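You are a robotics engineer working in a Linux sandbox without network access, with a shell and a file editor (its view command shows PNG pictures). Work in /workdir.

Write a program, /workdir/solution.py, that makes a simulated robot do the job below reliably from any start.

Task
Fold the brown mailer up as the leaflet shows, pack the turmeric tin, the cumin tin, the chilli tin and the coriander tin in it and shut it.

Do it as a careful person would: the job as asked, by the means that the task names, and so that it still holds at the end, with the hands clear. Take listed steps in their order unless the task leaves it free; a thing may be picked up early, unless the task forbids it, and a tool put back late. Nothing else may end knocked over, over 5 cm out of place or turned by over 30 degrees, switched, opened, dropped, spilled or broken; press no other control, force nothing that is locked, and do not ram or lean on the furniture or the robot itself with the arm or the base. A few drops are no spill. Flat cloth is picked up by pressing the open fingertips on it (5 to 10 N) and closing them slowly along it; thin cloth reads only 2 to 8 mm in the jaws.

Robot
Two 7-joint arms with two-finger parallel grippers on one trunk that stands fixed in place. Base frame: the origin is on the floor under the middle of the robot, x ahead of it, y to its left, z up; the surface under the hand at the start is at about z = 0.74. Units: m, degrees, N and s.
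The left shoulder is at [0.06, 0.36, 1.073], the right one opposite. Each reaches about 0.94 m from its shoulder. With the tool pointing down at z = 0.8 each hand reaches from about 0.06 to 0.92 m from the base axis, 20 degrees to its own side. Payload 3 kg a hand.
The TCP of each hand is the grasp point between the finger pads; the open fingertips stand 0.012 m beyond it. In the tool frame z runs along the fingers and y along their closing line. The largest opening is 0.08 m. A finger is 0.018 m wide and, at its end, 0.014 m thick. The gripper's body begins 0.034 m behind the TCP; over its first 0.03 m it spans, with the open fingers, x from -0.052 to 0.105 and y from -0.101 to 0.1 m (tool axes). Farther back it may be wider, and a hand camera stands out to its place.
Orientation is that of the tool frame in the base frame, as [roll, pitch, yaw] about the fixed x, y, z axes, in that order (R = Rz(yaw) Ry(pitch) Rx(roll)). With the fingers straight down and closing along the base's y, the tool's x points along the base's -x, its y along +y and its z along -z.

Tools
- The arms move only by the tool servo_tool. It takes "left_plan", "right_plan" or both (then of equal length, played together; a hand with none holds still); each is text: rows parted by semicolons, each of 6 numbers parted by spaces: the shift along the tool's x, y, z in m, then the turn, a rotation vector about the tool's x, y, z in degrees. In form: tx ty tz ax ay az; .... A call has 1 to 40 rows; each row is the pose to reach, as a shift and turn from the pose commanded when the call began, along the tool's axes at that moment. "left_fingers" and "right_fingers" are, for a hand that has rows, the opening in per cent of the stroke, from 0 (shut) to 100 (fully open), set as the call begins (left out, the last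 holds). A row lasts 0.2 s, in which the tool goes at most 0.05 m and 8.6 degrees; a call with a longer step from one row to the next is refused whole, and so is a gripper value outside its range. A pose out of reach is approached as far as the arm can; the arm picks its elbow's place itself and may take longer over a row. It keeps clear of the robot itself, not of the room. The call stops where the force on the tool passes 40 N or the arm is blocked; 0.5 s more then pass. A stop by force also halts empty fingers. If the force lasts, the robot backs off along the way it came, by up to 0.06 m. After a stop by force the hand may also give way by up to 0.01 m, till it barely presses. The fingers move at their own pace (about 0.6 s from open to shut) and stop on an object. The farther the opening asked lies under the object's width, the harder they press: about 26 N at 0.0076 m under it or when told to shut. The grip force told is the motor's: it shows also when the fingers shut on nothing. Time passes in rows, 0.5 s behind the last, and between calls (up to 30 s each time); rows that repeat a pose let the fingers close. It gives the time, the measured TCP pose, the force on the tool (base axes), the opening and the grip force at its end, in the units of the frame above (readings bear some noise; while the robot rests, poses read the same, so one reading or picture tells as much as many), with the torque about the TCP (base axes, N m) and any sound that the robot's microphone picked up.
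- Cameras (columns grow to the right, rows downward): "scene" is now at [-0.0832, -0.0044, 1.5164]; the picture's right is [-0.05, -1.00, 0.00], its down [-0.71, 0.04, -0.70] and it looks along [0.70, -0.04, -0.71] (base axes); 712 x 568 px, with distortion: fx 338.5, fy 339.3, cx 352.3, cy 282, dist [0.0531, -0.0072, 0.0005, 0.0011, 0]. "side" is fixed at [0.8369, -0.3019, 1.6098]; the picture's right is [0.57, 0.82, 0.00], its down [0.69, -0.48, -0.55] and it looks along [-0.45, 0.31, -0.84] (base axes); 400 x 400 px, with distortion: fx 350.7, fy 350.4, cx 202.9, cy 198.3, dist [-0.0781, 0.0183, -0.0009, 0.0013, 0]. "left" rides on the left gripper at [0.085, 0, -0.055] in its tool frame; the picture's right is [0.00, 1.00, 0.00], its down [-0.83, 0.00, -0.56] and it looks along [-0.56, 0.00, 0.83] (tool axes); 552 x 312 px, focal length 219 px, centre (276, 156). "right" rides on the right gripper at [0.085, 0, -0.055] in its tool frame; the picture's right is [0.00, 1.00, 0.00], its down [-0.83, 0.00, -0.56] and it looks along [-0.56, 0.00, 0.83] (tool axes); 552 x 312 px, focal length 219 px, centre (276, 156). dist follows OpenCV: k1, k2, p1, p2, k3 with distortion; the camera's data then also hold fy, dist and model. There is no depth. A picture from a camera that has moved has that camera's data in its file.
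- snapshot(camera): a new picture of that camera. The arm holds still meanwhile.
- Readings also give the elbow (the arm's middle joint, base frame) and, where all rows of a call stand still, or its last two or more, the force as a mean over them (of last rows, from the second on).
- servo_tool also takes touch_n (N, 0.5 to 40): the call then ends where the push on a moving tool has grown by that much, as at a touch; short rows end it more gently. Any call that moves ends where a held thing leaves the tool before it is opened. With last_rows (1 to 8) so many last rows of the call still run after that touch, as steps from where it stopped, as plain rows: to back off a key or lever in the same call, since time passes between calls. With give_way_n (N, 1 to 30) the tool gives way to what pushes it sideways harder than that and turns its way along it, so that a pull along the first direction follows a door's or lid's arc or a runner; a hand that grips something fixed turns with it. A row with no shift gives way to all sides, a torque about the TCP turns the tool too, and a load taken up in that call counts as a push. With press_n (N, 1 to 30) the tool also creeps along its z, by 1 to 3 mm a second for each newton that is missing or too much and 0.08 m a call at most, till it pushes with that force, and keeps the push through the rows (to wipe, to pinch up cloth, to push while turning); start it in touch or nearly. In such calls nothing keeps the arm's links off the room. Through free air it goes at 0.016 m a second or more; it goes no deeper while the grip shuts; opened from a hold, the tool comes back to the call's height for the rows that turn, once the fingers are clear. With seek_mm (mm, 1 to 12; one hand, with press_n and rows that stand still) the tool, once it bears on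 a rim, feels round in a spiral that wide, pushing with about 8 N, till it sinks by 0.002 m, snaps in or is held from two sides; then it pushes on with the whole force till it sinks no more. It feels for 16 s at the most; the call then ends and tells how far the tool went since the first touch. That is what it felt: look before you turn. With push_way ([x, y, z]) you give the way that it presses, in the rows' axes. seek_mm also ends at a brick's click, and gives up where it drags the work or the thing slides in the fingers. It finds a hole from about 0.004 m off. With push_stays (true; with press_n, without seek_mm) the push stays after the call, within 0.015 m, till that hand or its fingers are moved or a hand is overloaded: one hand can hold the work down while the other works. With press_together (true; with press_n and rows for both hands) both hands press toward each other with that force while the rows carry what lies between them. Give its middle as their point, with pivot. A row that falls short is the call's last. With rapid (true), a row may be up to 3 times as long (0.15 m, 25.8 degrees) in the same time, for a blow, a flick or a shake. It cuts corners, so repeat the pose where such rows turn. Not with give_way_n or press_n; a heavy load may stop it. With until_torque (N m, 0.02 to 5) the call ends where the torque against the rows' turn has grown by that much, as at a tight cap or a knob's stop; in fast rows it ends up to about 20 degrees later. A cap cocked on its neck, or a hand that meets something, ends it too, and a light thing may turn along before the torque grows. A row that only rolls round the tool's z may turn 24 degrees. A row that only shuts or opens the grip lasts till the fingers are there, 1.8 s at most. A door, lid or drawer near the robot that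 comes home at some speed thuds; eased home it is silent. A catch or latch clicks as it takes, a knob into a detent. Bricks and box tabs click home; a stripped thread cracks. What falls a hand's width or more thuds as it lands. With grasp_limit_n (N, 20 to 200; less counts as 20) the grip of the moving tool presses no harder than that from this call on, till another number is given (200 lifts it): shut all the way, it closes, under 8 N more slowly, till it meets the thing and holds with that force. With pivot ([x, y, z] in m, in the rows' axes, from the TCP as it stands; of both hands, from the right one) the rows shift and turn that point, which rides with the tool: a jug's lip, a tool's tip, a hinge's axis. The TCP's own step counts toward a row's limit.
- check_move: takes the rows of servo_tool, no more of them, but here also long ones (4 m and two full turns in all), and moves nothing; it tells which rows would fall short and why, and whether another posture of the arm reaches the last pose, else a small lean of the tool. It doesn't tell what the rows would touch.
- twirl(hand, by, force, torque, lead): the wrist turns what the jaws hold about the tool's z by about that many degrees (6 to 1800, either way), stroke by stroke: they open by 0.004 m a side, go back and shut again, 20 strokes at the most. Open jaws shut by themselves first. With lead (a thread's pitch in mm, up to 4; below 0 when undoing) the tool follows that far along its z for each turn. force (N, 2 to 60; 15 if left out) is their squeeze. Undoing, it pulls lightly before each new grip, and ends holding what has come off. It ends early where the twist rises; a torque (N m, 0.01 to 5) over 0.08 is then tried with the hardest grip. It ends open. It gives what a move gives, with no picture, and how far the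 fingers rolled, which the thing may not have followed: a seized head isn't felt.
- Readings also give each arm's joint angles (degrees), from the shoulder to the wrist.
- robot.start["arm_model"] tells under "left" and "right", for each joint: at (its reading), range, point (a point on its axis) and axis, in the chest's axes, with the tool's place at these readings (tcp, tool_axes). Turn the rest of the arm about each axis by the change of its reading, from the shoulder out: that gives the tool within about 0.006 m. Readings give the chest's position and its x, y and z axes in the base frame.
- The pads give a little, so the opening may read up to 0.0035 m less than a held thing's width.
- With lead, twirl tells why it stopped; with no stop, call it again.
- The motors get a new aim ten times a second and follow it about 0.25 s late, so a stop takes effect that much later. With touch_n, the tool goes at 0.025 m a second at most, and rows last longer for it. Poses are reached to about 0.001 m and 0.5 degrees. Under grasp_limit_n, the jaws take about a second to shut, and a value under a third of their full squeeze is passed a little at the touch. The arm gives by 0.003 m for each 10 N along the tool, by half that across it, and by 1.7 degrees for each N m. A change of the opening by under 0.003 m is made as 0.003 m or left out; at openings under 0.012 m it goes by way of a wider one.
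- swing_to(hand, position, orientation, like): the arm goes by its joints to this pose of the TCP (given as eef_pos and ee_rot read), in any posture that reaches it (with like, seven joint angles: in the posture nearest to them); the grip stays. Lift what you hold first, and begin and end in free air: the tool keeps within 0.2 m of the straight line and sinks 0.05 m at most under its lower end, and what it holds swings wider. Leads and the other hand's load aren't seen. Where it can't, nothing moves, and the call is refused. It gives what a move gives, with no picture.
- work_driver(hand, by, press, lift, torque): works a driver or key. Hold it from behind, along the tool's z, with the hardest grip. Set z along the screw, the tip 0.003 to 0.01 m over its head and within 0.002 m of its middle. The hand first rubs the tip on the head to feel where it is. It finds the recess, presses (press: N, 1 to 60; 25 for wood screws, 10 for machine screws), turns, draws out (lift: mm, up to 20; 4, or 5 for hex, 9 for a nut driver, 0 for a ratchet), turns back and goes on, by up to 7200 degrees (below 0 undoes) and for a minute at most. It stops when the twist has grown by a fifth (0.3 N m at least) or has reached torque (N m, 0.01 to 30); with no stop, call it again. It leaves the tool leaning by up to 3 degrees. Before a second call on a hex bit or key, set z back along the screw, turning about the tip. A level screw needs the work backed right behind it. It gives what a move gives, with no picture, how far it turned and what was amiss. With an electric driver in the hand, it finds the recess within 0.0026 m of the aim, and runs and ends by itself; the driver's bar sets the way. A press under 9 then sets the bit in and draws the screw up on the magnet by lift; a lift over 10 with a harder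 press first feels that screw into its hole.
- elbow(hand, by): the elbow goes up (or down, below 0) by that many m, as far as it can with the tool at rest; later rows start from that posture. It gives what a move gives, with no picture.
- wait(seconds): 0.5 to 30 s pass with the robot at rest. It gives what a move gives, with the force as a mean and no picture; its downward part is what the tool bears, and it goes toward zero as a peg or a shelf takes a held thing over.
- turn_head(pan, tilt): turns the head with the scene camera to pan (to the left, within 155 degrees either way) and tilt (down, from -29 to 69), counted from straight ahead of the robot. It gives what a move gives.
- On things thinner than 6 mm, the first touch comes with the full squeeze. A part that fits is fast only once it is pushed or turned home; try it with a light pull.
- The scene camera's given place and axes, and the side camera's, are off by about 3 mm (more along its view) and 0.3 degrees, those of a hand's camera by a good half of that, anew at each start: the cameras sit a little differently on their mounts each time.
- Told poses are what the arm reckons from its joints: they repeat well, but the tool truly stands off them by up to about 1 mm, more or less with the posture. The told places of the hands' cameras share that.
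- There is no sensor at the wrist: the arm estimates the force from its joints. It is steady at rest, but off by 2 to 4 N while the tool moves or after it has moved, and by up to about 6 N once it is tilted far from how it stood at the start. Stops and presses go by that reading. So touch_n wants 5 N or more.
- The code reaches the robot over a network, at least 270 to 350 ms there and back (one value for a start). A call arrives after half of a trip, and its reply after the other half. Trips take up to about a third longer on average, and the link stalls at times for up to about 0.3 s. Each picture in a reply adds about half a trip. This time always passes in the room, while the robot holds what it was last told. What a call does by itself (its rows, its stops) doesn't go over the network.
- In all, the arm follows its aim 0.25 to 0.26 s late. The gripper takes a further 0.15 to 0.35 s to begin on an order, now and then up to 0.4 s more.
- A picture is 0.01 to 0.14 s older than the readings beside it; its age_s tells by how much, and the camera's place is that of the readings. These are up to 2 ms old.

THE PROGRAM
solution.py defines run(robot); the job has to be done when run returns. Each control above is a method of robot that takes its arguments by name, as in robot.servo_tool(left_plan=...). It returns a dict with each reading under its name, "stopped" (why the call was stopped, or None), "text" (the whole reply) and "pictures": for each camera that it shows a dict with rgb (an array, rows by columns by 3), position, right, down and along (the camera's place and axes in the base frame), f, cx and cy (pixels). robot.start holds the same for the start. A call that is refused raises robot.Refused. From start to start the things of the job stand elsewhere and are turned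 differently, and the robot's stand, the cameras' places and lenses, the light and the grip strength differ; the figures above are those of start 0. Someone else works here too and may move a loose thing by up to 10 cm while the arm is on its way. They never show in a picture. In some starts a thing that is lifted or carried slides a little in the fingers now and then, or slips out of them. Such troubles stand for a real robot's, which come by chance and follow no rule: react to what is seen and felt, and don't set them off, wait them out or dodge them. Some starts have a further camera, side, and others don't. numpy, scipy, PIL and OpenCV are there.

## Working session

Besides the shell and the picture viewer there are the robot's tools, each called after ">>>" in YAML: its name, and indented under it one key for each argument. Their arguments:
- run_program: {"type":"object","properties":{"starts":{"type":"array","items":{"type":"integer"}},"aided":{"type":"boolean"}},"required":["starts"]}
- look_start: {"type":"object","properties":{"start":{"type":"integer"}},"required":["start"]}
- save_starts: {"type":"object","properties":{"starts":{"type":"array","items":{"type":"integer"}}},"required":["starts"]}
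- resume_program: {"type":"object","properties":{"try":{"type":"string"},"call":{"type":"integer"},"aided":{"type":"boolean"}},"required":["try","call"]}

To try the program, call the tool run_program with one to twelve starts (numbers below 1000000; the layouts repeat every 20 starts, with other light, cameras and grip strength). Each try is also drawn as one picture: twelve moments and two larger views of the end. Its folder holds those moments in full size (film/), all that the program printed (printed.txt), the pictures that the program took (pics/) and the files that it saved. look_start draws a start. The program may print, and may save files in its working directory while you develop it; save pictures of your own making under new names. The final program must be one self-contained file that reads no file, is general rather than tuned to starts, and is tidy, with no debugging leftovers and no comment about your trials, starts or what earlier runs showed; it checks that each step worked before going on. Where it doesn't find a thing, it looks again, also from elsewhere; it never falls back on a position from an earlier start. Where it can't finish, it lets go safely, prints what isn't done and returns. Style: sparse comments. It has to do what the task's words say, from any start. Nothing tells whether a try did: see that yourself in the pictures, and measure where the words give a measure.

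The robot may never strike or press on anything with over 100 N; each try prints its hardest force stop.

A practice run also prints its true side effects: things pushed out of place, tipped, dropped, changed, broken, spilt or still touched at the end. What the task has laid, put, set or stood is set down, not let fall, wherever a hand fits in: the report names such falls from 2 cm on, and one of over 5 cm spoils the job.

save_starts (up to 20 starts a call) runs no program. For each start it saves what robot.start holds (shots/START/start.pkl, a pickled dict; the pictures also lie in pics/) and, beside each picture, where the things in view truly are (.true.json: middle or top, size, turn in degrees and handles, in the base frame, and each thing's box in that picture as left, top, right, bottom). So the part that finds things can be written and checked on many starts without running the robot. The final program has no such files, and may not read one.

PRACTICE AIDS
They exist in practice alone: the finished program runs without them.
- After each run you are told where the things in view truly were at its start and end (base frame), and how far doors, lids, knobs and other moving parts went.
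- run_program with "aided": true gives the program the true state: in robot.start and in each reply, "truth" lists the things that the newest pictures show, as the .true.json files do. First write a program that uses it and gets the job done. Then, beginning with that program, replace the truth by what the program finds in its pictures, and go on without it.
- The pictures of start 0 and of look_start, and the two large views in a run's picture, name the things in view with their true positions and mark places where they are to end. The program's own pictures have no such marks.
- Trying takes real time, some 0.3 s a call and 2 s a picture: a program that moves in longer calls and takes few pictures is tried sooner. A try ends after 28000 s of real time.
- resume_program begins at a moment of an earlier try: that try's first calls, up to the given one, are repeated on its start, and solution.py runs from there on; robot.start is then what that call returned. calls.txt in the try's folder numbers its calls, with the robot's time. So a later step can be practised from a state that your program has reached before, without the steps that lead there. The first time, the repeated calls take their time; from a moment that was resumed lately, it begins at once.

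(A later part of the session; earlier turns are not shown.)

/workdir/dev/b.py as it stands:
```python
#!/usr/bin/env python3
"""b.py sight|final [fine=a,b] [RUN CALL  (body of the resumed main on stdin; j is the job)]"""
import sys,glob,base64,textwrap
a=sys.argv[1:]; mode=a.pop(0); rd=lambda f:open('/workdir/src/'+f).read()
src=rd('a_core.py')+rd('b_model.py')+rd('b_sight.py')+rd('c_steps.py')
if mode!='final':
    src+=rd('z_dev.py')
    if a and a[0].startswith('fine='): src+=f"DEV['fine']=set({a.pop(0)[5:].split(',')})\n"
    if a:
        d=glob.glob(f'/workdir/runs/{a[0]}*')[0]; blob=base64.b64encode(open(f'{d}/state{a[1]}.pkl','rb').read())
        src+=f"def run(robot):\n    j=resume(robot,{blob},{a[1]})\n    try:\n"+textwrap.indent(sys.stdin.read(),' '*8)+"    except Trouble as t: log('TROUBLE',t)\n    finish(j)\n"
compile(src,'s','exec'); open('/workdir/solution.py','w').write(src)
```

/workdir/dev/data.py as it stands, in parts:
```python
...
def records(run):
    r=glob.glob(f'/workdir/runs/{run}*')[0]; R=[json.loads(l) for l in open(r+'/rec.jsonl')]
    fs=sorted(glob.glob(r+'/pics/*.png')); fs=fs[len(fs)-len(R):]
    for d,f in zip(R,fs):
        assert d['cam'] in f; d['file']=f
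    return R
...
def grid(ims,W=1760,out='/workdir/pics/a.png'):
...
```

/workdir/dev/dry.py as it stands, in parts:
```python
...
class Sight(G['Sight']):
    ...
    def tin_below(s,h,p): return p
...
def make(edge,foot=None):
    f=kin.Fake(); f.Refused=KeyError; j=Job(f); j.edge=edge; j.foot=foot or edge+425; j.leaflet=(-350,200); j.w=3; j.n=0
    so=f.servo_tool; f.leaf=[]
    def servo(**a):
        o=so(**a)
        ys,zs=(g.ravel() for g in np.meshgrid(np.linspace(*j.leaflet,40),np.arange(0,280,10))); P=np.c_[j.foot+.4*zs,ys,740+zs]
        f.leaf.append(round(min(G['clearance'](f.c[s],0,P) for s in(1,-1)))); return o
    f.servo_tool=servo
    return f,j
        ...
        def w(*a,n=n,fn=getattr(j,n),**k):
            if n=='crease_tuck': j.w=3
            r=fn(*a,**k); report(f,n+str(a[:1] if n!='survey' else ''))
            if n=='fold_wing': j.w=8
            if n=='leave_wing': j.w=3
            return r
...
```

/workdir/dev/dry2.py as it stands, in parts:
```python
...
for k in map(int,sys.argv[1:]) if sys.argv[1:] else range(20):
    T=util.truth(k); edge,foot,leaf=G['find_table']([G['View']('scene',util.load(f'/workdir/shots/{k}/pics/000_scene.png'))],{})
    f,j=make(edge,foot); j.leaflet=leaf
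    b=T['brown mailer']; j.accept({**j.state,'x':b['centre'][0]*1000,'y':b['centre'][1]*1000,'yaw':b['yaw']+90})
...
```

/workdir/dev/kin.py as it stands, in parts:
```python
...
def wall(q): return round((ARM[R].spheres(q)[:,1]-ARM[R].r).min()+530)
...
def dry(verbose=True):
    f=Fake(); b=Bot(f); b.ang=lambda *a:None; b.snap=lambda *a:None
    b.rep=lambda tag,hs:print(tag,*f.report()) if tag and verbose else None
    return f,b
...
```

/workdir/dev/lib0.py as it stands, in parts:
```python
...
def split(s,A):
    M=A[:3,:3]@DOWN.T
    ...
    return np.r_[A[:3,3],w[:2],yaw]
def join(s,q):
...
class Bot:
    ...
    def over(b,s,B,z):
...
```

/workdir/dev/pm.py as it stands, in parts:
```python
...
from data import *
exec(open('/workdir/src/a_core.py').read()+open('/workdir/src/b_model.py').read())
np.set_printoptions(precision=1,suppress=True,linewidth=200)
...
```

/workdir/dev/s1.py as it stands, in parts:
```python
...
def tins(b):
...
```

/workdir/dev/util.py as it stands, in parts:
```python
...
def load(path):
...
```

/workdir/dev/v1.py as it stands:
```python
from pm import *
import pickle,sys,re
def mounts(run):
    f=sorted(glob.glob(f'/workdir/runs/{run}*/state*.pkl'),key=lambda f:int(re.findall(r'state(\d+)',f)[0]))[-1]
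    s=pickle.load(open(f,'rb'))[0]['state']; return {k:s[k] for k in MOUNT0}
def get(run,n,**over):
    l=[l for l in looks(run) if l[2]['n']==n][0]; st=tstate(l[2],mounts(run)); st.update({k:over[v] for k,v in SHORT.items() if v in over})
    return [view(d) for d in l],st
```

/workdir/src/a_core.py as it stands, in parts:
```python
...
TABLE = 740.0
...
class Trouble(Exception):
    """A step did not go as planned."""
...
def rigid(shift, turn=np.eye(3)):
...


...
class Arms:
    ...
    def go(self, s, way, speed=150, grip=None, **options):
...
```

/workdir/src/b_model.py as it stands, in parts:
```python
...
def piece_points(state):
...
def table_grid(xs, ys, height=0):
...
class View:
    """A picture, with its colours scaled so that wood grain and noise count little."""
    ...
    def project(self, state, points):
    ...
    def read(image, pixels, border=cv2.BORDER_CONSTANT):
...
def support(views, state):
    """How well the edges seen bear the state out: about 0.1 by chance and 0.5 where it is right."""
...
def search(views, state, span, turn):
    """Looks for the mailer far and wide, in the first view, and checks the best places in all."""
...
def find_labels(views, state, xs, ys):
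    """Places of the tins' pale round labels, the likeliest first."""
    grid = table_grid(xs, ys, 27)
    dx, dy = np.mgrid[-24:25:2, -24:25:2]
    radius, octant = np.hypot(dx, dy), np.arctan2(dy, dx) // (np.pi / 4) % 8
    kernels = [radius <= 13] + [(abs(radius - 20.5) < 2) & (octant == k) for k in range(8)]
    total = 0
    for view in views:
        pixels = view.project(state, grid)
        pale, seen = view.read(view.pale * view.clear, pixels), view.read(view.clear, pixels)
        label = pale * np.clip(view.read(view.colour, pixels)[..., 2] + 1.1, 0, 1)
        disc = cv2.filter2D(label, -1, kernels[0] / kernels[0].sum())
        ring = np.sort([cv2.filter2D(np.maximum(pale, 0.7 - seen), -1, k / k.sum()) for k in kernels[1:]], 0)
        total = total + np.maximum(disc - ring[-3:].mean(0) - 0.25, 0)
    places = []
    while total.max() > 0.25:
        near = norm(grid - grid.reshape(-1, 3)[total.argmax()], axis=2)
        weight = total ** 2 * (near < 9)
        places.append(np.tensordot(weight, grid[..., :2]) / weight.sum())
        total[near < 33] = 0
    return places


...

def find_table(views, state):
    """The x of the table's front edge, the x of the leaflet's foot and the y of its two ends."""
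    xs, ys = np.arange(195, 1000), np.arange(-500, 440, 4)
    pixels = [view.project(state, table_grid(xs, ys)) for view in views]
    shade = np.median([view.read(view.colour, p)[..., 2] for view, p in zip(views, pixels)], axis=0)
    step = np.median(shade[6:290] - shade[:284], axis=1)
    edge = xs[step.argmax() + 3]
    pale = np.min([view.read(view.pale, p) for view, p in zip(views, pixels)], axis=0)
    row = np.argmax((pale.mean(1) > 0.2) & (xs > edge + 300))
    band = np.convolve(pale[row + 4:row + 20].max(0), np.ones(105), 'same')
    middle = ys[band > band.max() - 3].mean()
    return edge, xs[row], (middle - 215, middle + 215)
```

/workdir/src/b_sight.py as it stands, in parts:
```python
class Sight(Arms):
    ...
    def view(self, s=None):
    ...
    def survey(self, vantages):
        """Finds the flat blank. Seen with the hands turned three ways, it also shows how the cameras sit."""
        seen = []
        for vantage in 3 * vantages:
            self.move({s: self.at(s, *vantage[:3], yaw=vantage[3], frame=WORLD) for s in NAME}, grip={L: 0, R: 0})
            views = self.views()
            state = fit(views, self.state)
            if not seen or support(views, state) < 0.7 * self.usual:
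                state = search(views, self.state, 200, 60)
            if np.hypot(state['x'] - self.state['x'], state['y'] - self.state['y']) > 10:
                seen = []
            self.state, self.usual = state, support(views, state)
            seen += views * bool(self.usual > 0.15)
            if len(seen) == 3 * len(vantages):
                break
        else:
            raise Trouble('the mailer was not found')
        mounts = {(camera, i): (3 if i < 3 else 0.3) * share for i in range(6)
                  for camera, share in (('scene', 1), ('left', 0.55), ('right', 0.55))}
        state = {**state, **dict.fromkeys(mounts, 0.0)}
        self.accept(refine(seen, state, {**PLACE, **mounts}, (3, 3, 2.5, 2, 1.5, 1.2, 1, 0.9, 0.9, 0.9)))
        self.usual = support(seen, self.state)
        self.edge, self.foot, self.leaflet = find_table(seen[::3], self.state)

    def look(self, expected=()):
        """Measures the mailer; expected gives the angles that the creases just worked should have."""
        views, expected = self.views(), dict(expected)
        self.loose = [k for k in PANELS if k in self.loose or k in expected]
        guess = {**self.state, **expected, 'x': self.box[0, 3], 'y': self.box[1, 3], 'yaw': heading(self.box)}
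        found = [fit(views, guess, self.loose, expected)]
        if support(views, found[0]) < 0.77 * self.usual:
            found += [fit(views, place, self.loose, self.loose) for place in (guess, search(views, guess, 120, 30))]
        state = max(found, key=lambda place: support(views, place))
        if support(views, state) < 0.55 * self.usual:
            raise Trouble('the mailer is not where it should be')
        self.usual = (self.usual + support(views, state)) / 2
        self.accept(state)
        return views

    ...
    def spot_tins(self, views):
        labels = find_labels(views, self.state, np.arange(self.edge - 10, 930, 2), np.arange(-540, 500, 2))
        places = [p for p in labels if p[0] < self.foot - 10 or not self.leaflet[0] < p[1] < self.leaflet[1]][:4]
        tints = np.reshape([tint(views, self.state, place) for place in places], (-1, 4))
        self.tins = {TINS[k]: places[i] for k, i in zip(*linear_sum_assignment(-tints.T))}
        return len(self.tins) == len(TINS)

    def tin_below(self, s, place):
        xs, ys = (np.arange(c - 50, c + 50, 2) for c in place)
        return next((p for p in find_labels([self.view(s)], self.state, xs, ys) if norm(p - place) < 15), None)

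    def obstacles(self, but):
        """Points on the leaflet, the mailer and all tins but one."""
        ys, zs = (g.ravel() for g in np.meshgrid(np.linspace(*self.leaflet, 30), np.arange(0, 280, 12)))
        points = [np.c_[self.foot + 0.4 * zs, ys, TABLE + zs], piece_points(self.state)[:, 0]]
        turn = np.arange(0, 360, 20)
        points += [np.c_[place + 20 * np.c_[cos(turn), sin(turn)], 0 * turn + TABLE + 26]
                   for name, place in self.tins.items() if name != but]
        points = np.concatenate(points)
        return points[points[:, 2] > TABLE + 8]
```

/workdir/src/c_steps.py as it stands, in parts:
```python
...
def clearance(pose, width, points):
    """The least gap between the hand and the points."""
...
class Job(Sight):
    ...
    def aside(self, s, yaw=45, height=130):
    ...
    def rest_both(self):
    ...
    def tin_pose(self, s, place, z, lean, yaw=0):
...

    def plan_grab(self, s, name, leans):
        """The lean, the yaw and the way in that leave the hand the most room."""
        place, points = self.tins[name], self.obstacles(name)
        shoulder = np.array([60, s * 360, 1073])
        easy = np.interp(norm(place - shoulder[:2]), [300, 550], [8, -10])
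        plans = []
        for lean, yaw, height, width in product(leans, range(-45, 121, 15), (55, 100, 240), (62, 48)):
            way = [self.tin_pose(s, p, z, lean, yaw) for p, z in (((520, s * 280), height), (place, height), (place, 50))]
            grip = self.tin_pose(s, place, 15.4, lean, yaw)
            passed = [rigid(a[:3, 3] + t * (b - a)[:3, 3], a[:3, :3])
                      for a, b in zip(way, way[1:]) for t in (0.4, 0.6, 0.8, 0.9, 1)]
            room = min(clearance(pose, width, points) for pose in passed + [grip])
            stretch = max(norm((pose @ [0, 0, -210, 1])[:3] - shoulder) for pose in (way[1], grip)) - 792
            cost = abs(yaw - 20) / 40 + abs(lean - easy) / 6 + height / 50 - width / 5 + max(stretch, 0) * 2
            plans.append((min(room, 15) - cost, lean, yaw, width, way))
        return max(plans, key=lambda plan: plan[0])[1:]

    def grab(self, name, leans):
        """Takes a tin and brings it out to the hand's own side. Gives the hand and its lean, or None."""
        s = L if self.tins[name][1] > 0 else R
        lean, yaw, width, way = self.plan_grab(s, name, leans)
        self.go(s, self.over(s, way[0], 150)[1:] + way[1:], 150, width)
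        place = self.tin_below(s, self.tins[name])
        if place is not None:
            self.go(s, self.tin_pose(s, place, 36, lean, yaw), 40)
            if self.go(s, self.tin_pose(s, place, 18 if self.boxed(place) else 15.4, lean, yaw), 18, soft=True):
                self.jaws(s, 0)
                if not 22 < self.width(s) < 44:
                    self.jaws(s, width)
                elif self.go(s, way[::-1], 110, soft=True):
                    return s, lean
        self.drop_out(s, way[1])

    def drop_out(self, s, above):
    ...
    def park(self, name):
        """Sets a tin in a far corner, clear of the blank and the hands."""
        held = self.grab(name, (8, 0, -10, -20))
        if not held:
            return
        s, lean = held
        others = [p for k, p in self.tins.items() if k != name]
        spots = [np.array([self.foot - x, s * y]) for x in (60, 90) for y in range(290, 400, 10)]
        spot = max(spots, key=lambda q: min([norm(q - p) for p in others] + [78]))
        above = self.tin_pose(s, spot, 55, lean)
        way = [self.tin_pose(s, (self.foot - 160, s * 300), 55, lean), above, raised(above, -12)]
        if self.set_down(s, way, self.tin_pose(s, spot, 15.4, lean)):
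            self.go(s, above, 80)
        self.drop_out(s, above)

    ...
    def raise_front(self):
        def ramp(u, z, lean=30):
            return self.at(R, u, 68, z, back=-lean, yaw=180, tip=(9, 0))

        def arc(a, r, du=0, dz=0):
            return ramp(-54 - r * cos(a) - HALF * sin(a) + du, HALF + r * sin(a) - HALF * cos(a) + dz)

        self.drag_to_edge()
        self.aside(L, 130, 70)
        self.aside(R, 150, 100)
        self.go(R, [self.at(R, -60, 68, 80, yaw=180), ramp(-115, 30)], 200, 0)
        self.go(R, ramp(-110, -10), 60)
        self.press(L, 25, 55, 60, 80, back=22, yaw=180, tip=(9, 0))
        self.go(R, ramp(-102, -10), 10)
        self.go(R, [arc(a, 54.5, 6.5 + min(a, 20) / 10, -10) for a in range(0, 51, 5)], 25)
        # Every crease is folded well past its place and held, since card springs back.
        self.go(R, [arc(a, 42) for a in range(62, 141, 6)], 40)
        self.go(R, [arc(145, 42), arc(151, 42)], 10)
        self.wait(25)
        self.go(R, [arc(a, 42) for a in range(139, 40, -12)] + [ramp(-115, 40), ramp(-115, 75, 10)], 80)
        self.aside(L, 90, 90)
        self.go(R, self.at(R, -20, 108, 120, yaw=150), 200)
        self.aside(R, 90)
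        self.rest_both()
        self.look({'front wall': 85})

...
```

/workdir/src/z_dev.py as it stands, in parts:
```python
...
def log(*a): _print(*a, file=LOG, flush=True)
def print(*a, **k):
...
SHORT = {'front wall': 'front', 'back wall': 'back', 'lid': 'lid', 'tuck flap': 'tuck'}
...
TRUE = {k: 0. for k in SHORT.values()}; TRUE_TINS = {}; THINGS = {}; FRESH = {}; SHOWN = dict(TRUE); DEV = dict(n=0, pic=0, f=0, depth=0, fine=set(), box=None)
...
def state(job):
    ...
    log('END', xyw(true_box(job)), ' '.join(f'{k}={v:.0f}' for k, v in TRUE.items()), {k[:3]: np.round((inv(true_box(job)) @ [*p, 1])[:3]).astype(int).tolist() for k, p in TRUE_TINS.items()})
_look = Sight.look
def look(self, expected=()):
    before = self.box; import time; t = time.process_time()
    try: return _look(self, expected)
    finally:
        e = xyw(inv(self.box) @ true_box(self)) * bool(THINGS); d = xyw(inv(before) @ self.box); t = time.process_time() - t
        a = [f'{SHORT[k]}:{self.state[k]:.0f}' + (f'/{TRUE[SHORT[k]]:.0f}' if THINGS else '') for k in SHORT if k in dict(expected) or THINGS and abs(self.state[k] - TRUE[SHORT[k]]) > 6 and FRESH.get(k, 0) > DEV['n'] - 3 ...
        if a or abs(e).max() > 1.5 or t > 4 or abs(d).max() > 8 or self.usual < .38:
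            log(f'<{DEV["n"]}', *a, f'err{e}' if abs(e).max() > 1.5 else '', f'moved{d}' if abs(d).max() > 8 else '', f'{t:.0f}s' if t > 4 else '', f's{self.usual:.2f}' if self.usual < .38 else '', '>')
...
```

```bash
cd /workdir && python3 - <<'E'
p='src/b_model.py'; s=open(p).read()
s=s.replace("""    grid = table_grid(xs, ys, 27)
""","""    grid = table_grid(*(np.arange(low - 24, high + 24, 2) for low, high in (xs, ys)), 27)
""").replace("""    places = []
    while total""","""    places, grid, total = [], grid[12:-12, 12:-12], total[12:-12, 12:-12]
    while total""").replace("""Places of the tins' pale round labels, the likeliest first.""","""Places of the tins' pale round labels within these bounds, the likeliest first.""")
s=s[:s.index("def find_table")]+'''def find_table(views, state):
    """The x of the table's front edge and of the leaflet's foot; the y of the leaflet's ends and of the room's wall."""
    xs, ys = np.arange(195, 1000), np.arange(-700, 440, 4)
    pixels = [view.project(state, table_grid(xs, ys)) for view in views]
    shade = np.median([view.read(view.colour, p)[:, ys > -500, 2] for view, p in zip(views, pixels)], axis=0)
    edge = xs[np.median(shade[6:290] - shade[:284], axis=1).argmax() + 3]
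    pale = np.min([view.read(view.pale, p) for view, p in zip(views, pixels)], axis=0)
    row = np.argmax((pale[:, abs(ys) < 470].mean(1) > 0.2) & (xs > edge + 380))
    band = np.convolve(pale[row + 4:row + 20].max(0) * (ys > -500), np.ones(105), 'same')
    middle = ys[band > band.max() - 3].mean()
    beyond = (pale[abs(xs - edge - 200) < 180].mean(0) > 0.6) & (ys < -500)
    return edge, xs[row], (middle - 215, middle + 215), ys[beyond].max(initial=ys[0])
'''
open(p,'w').write(s)
p='src/b_sight.py'; s=open(p).read()
s=s.replace("""        seen = []
        for vantage in 3""","""        seen, overview = [], [View('scene', self.robot.start['pictures']['scene']), self.view()]
        for vantage in 3""")
s=s.replace("""        self.edge, self.foot, self.leaflet = find_table(seen[::3], self.state)
""","""        self.edge, self.foot, self.leaflet, self.wall = find_table(overview, self.state)
        if not 390 < self.foot - self.edge < 600:
            raise Trouble('the table and the leaflet were not made out')
""")
s=s.replace("""        if support(views, state) < 0.55 * self.usual:
            raise Trouble('the mailer is not where it should be')
        self.usual = (self.usual + support(views, state)) / 2
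""","""        share = support(views, state) / self.usual
        if share < 0.6:
            raise Trouble('the mailer is not where it should be')
        self.usual *= (1 + share) / 2 if share > 0.77 else 1
""")
s=s.replace("np.arange(self.edge - 10, 930, 2), np.arange(-540, 500, 2))","(self.edge + 5, self.foot + 120), (self.wall + 25, 450))")
s=s.replace("""        xs, ys = (np.arange(c - 50, c + 50, 2) for c in place)
        return next((p for p in find_labels([self.view(s)], self.state, xs, ys) if norm(p - place) < 15), None)""","""        labels = find_labels([self.view(s)], self.state, *((c - 26, c + 26) for c in place))
        return next((p for p in labels if norm(p - place) < 15), None)""")
s=s.replace('''        """Points on the leaflet, the mailer and all tins but one."""
        ys, zs = (g.ravel() for g in np.meshgrid(np.linspace(*self.leaflet, 30), np.arange(0, 280, 12)))
        points = [np.c_[self.foot + 0.4 * zs, ys, TABLE + zs], piece_points(self.state)[:, 0]]
''','''        """Points on the leaflet, what stands behind it, the room's wall, the mailer and all tins but one."""
        t, z = (g.ravel() for g in np.meshgrid(np.arange(-215, 216, 10), np.arange(0, 240, 14)))
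        x, y = self.tins[but]
        points = [np.c_[self.foot + 0.4 * z, np.mean(self.leaflet) + t, TABLE + z],
                  np.c_[self.foot + 150 + 0 * t, y + t, TABLE + z],
                  np.c_[x + t, self.wall + 0 * t, TABLE + z], piece_points(self.state)[:, 0]]
''')
s=s.replace("return points[points[:, 2] > TABLE + 8]","return points[(points[:, 2] > TABLE + 8) & (norm(points[:, :2] - [x, y], axis=1) < 330)]")
open(p,'w').write(s)
E
cd dev; python3 - <<'E'
from v1 import *
import util
for k in range(20):
    V=[View('scene',util.load(f'/workdir/shots/{k}/pics/000_scene.png'))]; r=find_table(V,{}); o=[]
    for f in glob.glob(f'/workdir/shots/{k}/pics/*.true.json'):
        d=json.load(open(f)); o+=[round(t['centre'][0]*1000-t['size'][1]*500-r[1]) for t in (d if isinstance(d,list) else d['things']) if t['name']=='leaflet']
    print(k,r[0],r[1],np.array(r[2]),r[3],sorted(set(o)))
for run in('068_start3','068_start8','068_start17'):
    R=[d for d in records(run) if d['cam']=='scene']; print(find_table([view(R[3])],mounts(run)))
grid([cv2.imread(f'/workdir/shots/{k}/pics/000_{c}.png') for k,c in((12,'scene'),(12,'left'),(12,'side'),(18,'right'),(11,'right')) if os.path.exists(f'/workdir/shots/{k}/pics/000_{c}.png')])
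E
```

```text
0 293 724 [-209.  221.] -536 [-6, 139]
1 293 735 [-281.  149.] -632 [-12, 128]
2 296 732 [-239.  191.] -588 []
3 289 719 [-193.  237.] -532 []
4 287 718 [-195.  235.] -536 []
5 350 789 [-243.  187.] -588 []
6 238 672 [-233.  197.] -572 []
7 342 776 [-183.  247.] -528 []
8 234 667 [-225.  205.] -580 [8]
9 242 669 [-225.  205.] -580 [-6, 144]
10 290 723 [-253.  177.] -576 [-4]
11 336 769 [-183.  247.] -524 []
12 340 766 [-387.   43.] -632 [-6]
13 293 730 [-227.  203.] -580 [-12]
14 387 822 [-191.  239.] -532 []
15 294 735 [-267.  163.] -528 [-10]
16 383 803 [-413.   17.] -640 []
17 388 821 [-291.  139.] -628 []
18 288 720 [-163.  267.] -528 [-2]
19 296 731 [-271.  159.] -640 [-12]
(np.int64(290), np.int64(678), (np.float64(-599.0), np.float64(-169.0)), np.int64(-532))
(np.int64(241), np.int64(670), (np.float64(-231.0), np.float64(199.0)), np.int64(-584))
(np.int64(390), np.int64(771), (np.float64(-591.0), np.float64(-161.0)), np.int64(-632))
```

View /workdir/pics/a.png

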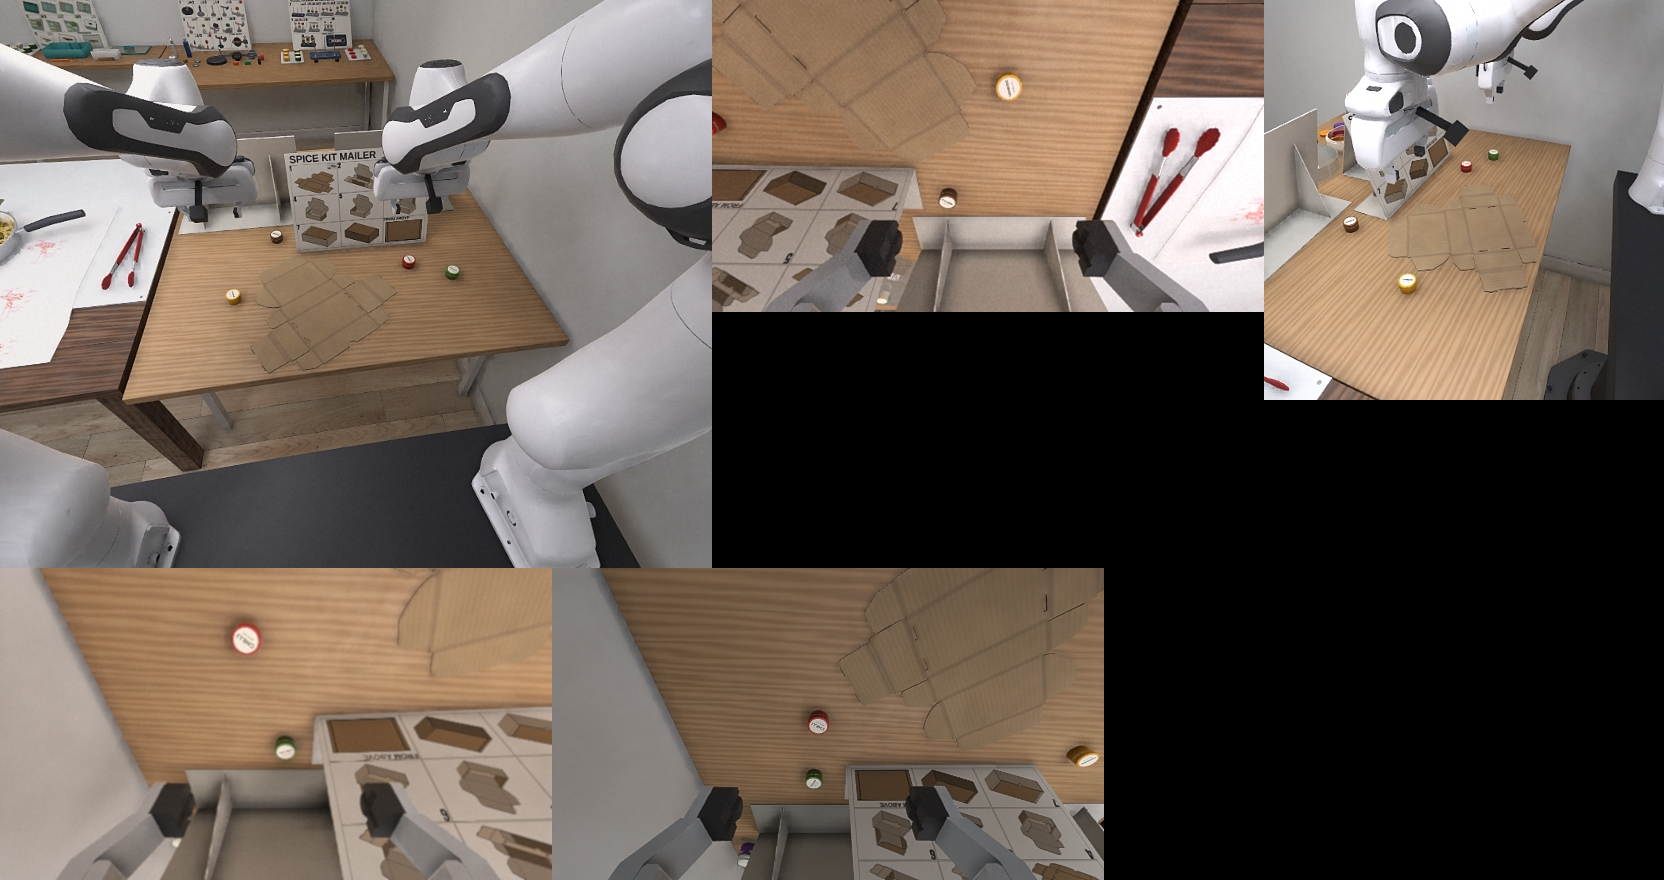

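```bash
cd /workdir && python3 - <<'E'
p='src/c_steps.py'; s=open(p).read()
old=s[s.index("    def plan_grab("):s.index("        place = self.tin_below(")]
new='''    def plan_grab(self, s, name, leans):
        """The lean, the yaw, the opening and the way in that leave the hand the most room."""
        place, points = self.tins[name], self.obstacles(name)
        shoulder = np.array([60, s * 360, 1073])
        easy = np.interp(norm(place - shoulder[:2]), [300, 550], [8, -10])
        choices = sorted((abs(yaw - 20) / 40 + abs(lean - easy) / 6 + height / 50 - width / 5, lean, yaw, height, width)
                         for lean, yaw, height, width in product(leans, range(-90, 121, 15), (55, 100, 240), (62, 48)))
        best, plan = -8, None
        for cost, lean, yaw, height, width in choices:
            if 15 - cost <= best:
                break
            way = [self.tin_pose(s, p, z, lean, yaw) for p, z in (((520, s * 280), height), (place, height), (place, 50))]
            grip = self.tin_pose(s, place, 15.4, lean, yaw)
            passed = [rigid(a[:3, 3] + t * (b - a)[:3, 3], a[:3, :3])
                      for a, b in zip(way, way[1:]) for t in (0.4, 0.6, 0.8, 0.9, 1)]
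            room = min(15, *(clearance(pose, width, points) for pose in passed + [grip]))
            stretch = max(792, *(norm((pose @ [0, 0, -210, 1])[:3] - shoulder) for pose in (way[1], grip))) - 792
            if room > -3 and room - cost - 2 * stretch > best:
                best, plan = room - cost - 2 * stretch, (lean, yaw, width, way)
        if plan is None:
            raise Trouble(f'the hand has no room at the {name} tin')
        return plan

    def grab(self, name, leans):
        """Takes a tin and brings it out to the hand's own side. Gives the hand and its lean, or None."""
        s = L if self.tins[name][1] > 0 else R
        lean, yaw, width, way = self.plan_grab(s, name, leans)
        self.go(s, self.over(s, way[0], 150)[1:], 150, width)
        if self.tins[name][0] > self.foot or self.tins[name][1] < self.wall + 125:
            self.go(s, way[1:], 25, touch_n=14)
        else:
            self.go(s, way[1:], 110)
'''
s=s.replace(old,new)
s=s.replace("for y in range(290, 400, 10)]","for y in range(290, 400, 10)]")
open(p,'w').write(s)
s=open('dev/dry.py').read().replace("j.w=3; j.n=0","j.w=3; j.n=0; j.wall=-530"); open('dev/dry.py','w').write(s)
s=open('dev/dry2.py').read().replace("edge,foot,leaf=","edge,foot,leaf,wall=").replace("j.leaflet=leaf","j.leaflet=leaf; j.wall=wall").replace("r[9]<15","r[9]-530-wall<15"); open('dev/dry2.py','w').write(s)
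p='src/z_dev.py'; s=open(p).read()
s=s.replace("abs(self.state[k] - TRUE[SHORT[k]]) > 6 and FRESH.get(k, 0) > DEV['n'] - 3]","abs(self.state[k] - TRUE[SHORT[k]] - ERR.get(k, 0)) > 6 and FRESH.get(k, 0) > DEV['n'] - 3 and not ERR.update({k: self.state[k] - TRUE[SHORT[k]]})]")
s=s.replace("_look = Sight.look","_look = Sight.look; ERR = {}").replace("t > 4","t > 7").replace(".38",".35")
open(p,'w').write(s)
p='src/c_steps.py'; s=open(p).read()
s=s.replace("""        self.aside(R, 90)
        self.rest_both()
        self.look({'front wall': 85})""","""        self.aside(R, 90)
        self.look({'front wall': 85, 'left front ear': -7, 'right front ear': -7})
        self.rest_both()""")
open(p,'w').write(s)
E
cd dev; time python3 dry2.py 1 10 11 12 13 16 18 6; cd ..; python3 dev/b.py sight
```

```text
1 293 735 [-281.  149.] cor [ 740. -344.] (-10, 15, 62) 55 room 18 | 
10 290 723 [-253.  177.] cum [631. 131.] (-10, 15, 62) 55 room 16 | tur [622. 212.] (-10, 15, 62) 55 room 22 | 
11 336 769 [-183.  247.] cor [ 805. -264.] (-10, 30, 62) 55 room 19 | chi [ 649. -249.] (-10, 15, 62) 55 room 20 | 
12 340 766 [-387.   43.] cum [841. 101.] (-20, 45, 62) 55 room 5 | 
   BAD cumin arms (334, 'bulge', 'box') stand 254 joint (22, 2, 'l') table (37, 'cam') wall 79 j4 (59, 'l') 6

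13 293 730 [-227.  203.] 
16 383 803 [-413.   17.] cor [ 746. -246.] (-10, 15, 62) 55 room 19 | 
18 288 720 [-163.  267.] cor [ 793. -223.] (-20, 45, 62) 55 room 6 | 
   BAD coriander arms (337, 'body', 'bulge') stand 278 joint (23, 4, 'r') table (37, 'cam') wall 78 j4 (87, 'r') 8
chi [ 594. -280.] (-10, 15, 62) 55 room 24 | 
6 238 672 [-233.  197.] 
real	0m14.758s
user	0m14.715s
sys	0m0.174s
```

```bash
cd /workdir && sed -i 's/self.foot + 150 + 0 \* t, y + t/self.foot + 142 + 0.22 * z, y + t/' src/b_sight.py && (cd dev; python3 dry2.py 12 18) && python3 dev/b.py sight && cat > dev/lq.py <<'E'
#!/usr/bin/env python3
# only the odd lines of the logs of a run
import sys,glob,re
run=sys.argv[1] if sys.argv[1:] else sorted(glob.glob('/workdir/runs/*'))[-1].split('/')[-1][:3]
for d in sorted(glob.glob(f'/workdir/runs/{run}*')):
    out=[]
    for l in open(d+'/log.txt'):
        l=re.sub(r' +',' ',l.strip()).replace('[ ','['); w=l.split()
        pairs=[abs(int(a)-int(b)) for k,a,b in re.findall(r'(\w+):(-?\d+)/(-?\d+)',l) if not(k=='back' and 30<int(b)<37)]
        if l.startswith('<'): keep=max(pairs+[0])>9 or re.search(r'tins|\ds |s0\.|err',l)
        elif l.startswith('['): keep='click' not in l
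        elif w[0]=='END': keep=1; l=re.sub(r' \w+=(8[7-9]|9[0-2])\b','',l).replace("'",'').replace(', ',',')
        elif w[0] in('PRINT','TROUBLE'): keep=1
        else: keep=re.search(r'F(3[1-9]|[4-9]\d)',l) or w[1] in sys.argv[2:]
        if keep: out.append(l[:170])
    print('==',d.split('/')[-1],' | '.join(out)[:2200])
E
chmod +x dev/lq.py
```

```text
12 340 766 [-387.   43.] cum [841. 101.] (-20, 45, 62) 55 room 6 | 
   BAD cumin arms (334, 'bulge', 'box') stand 254 joint (22, 2, 'l') table (37, 'cam') wall 79 j4 (59, 'l') 6

18 288 720 [-163.  267.] cor [ 793. -223.] (-20, 45, 62) 55 room 9 | 
   BAD coriander arms (337, 'body', 'bulge') stand 278 joint (23, 4, 'r') table (37, 'cam') wall 78 j4 (87, 'r') 8
chi [ 594. -280.] (-10, 15, 62) 55 room 24 | 
```

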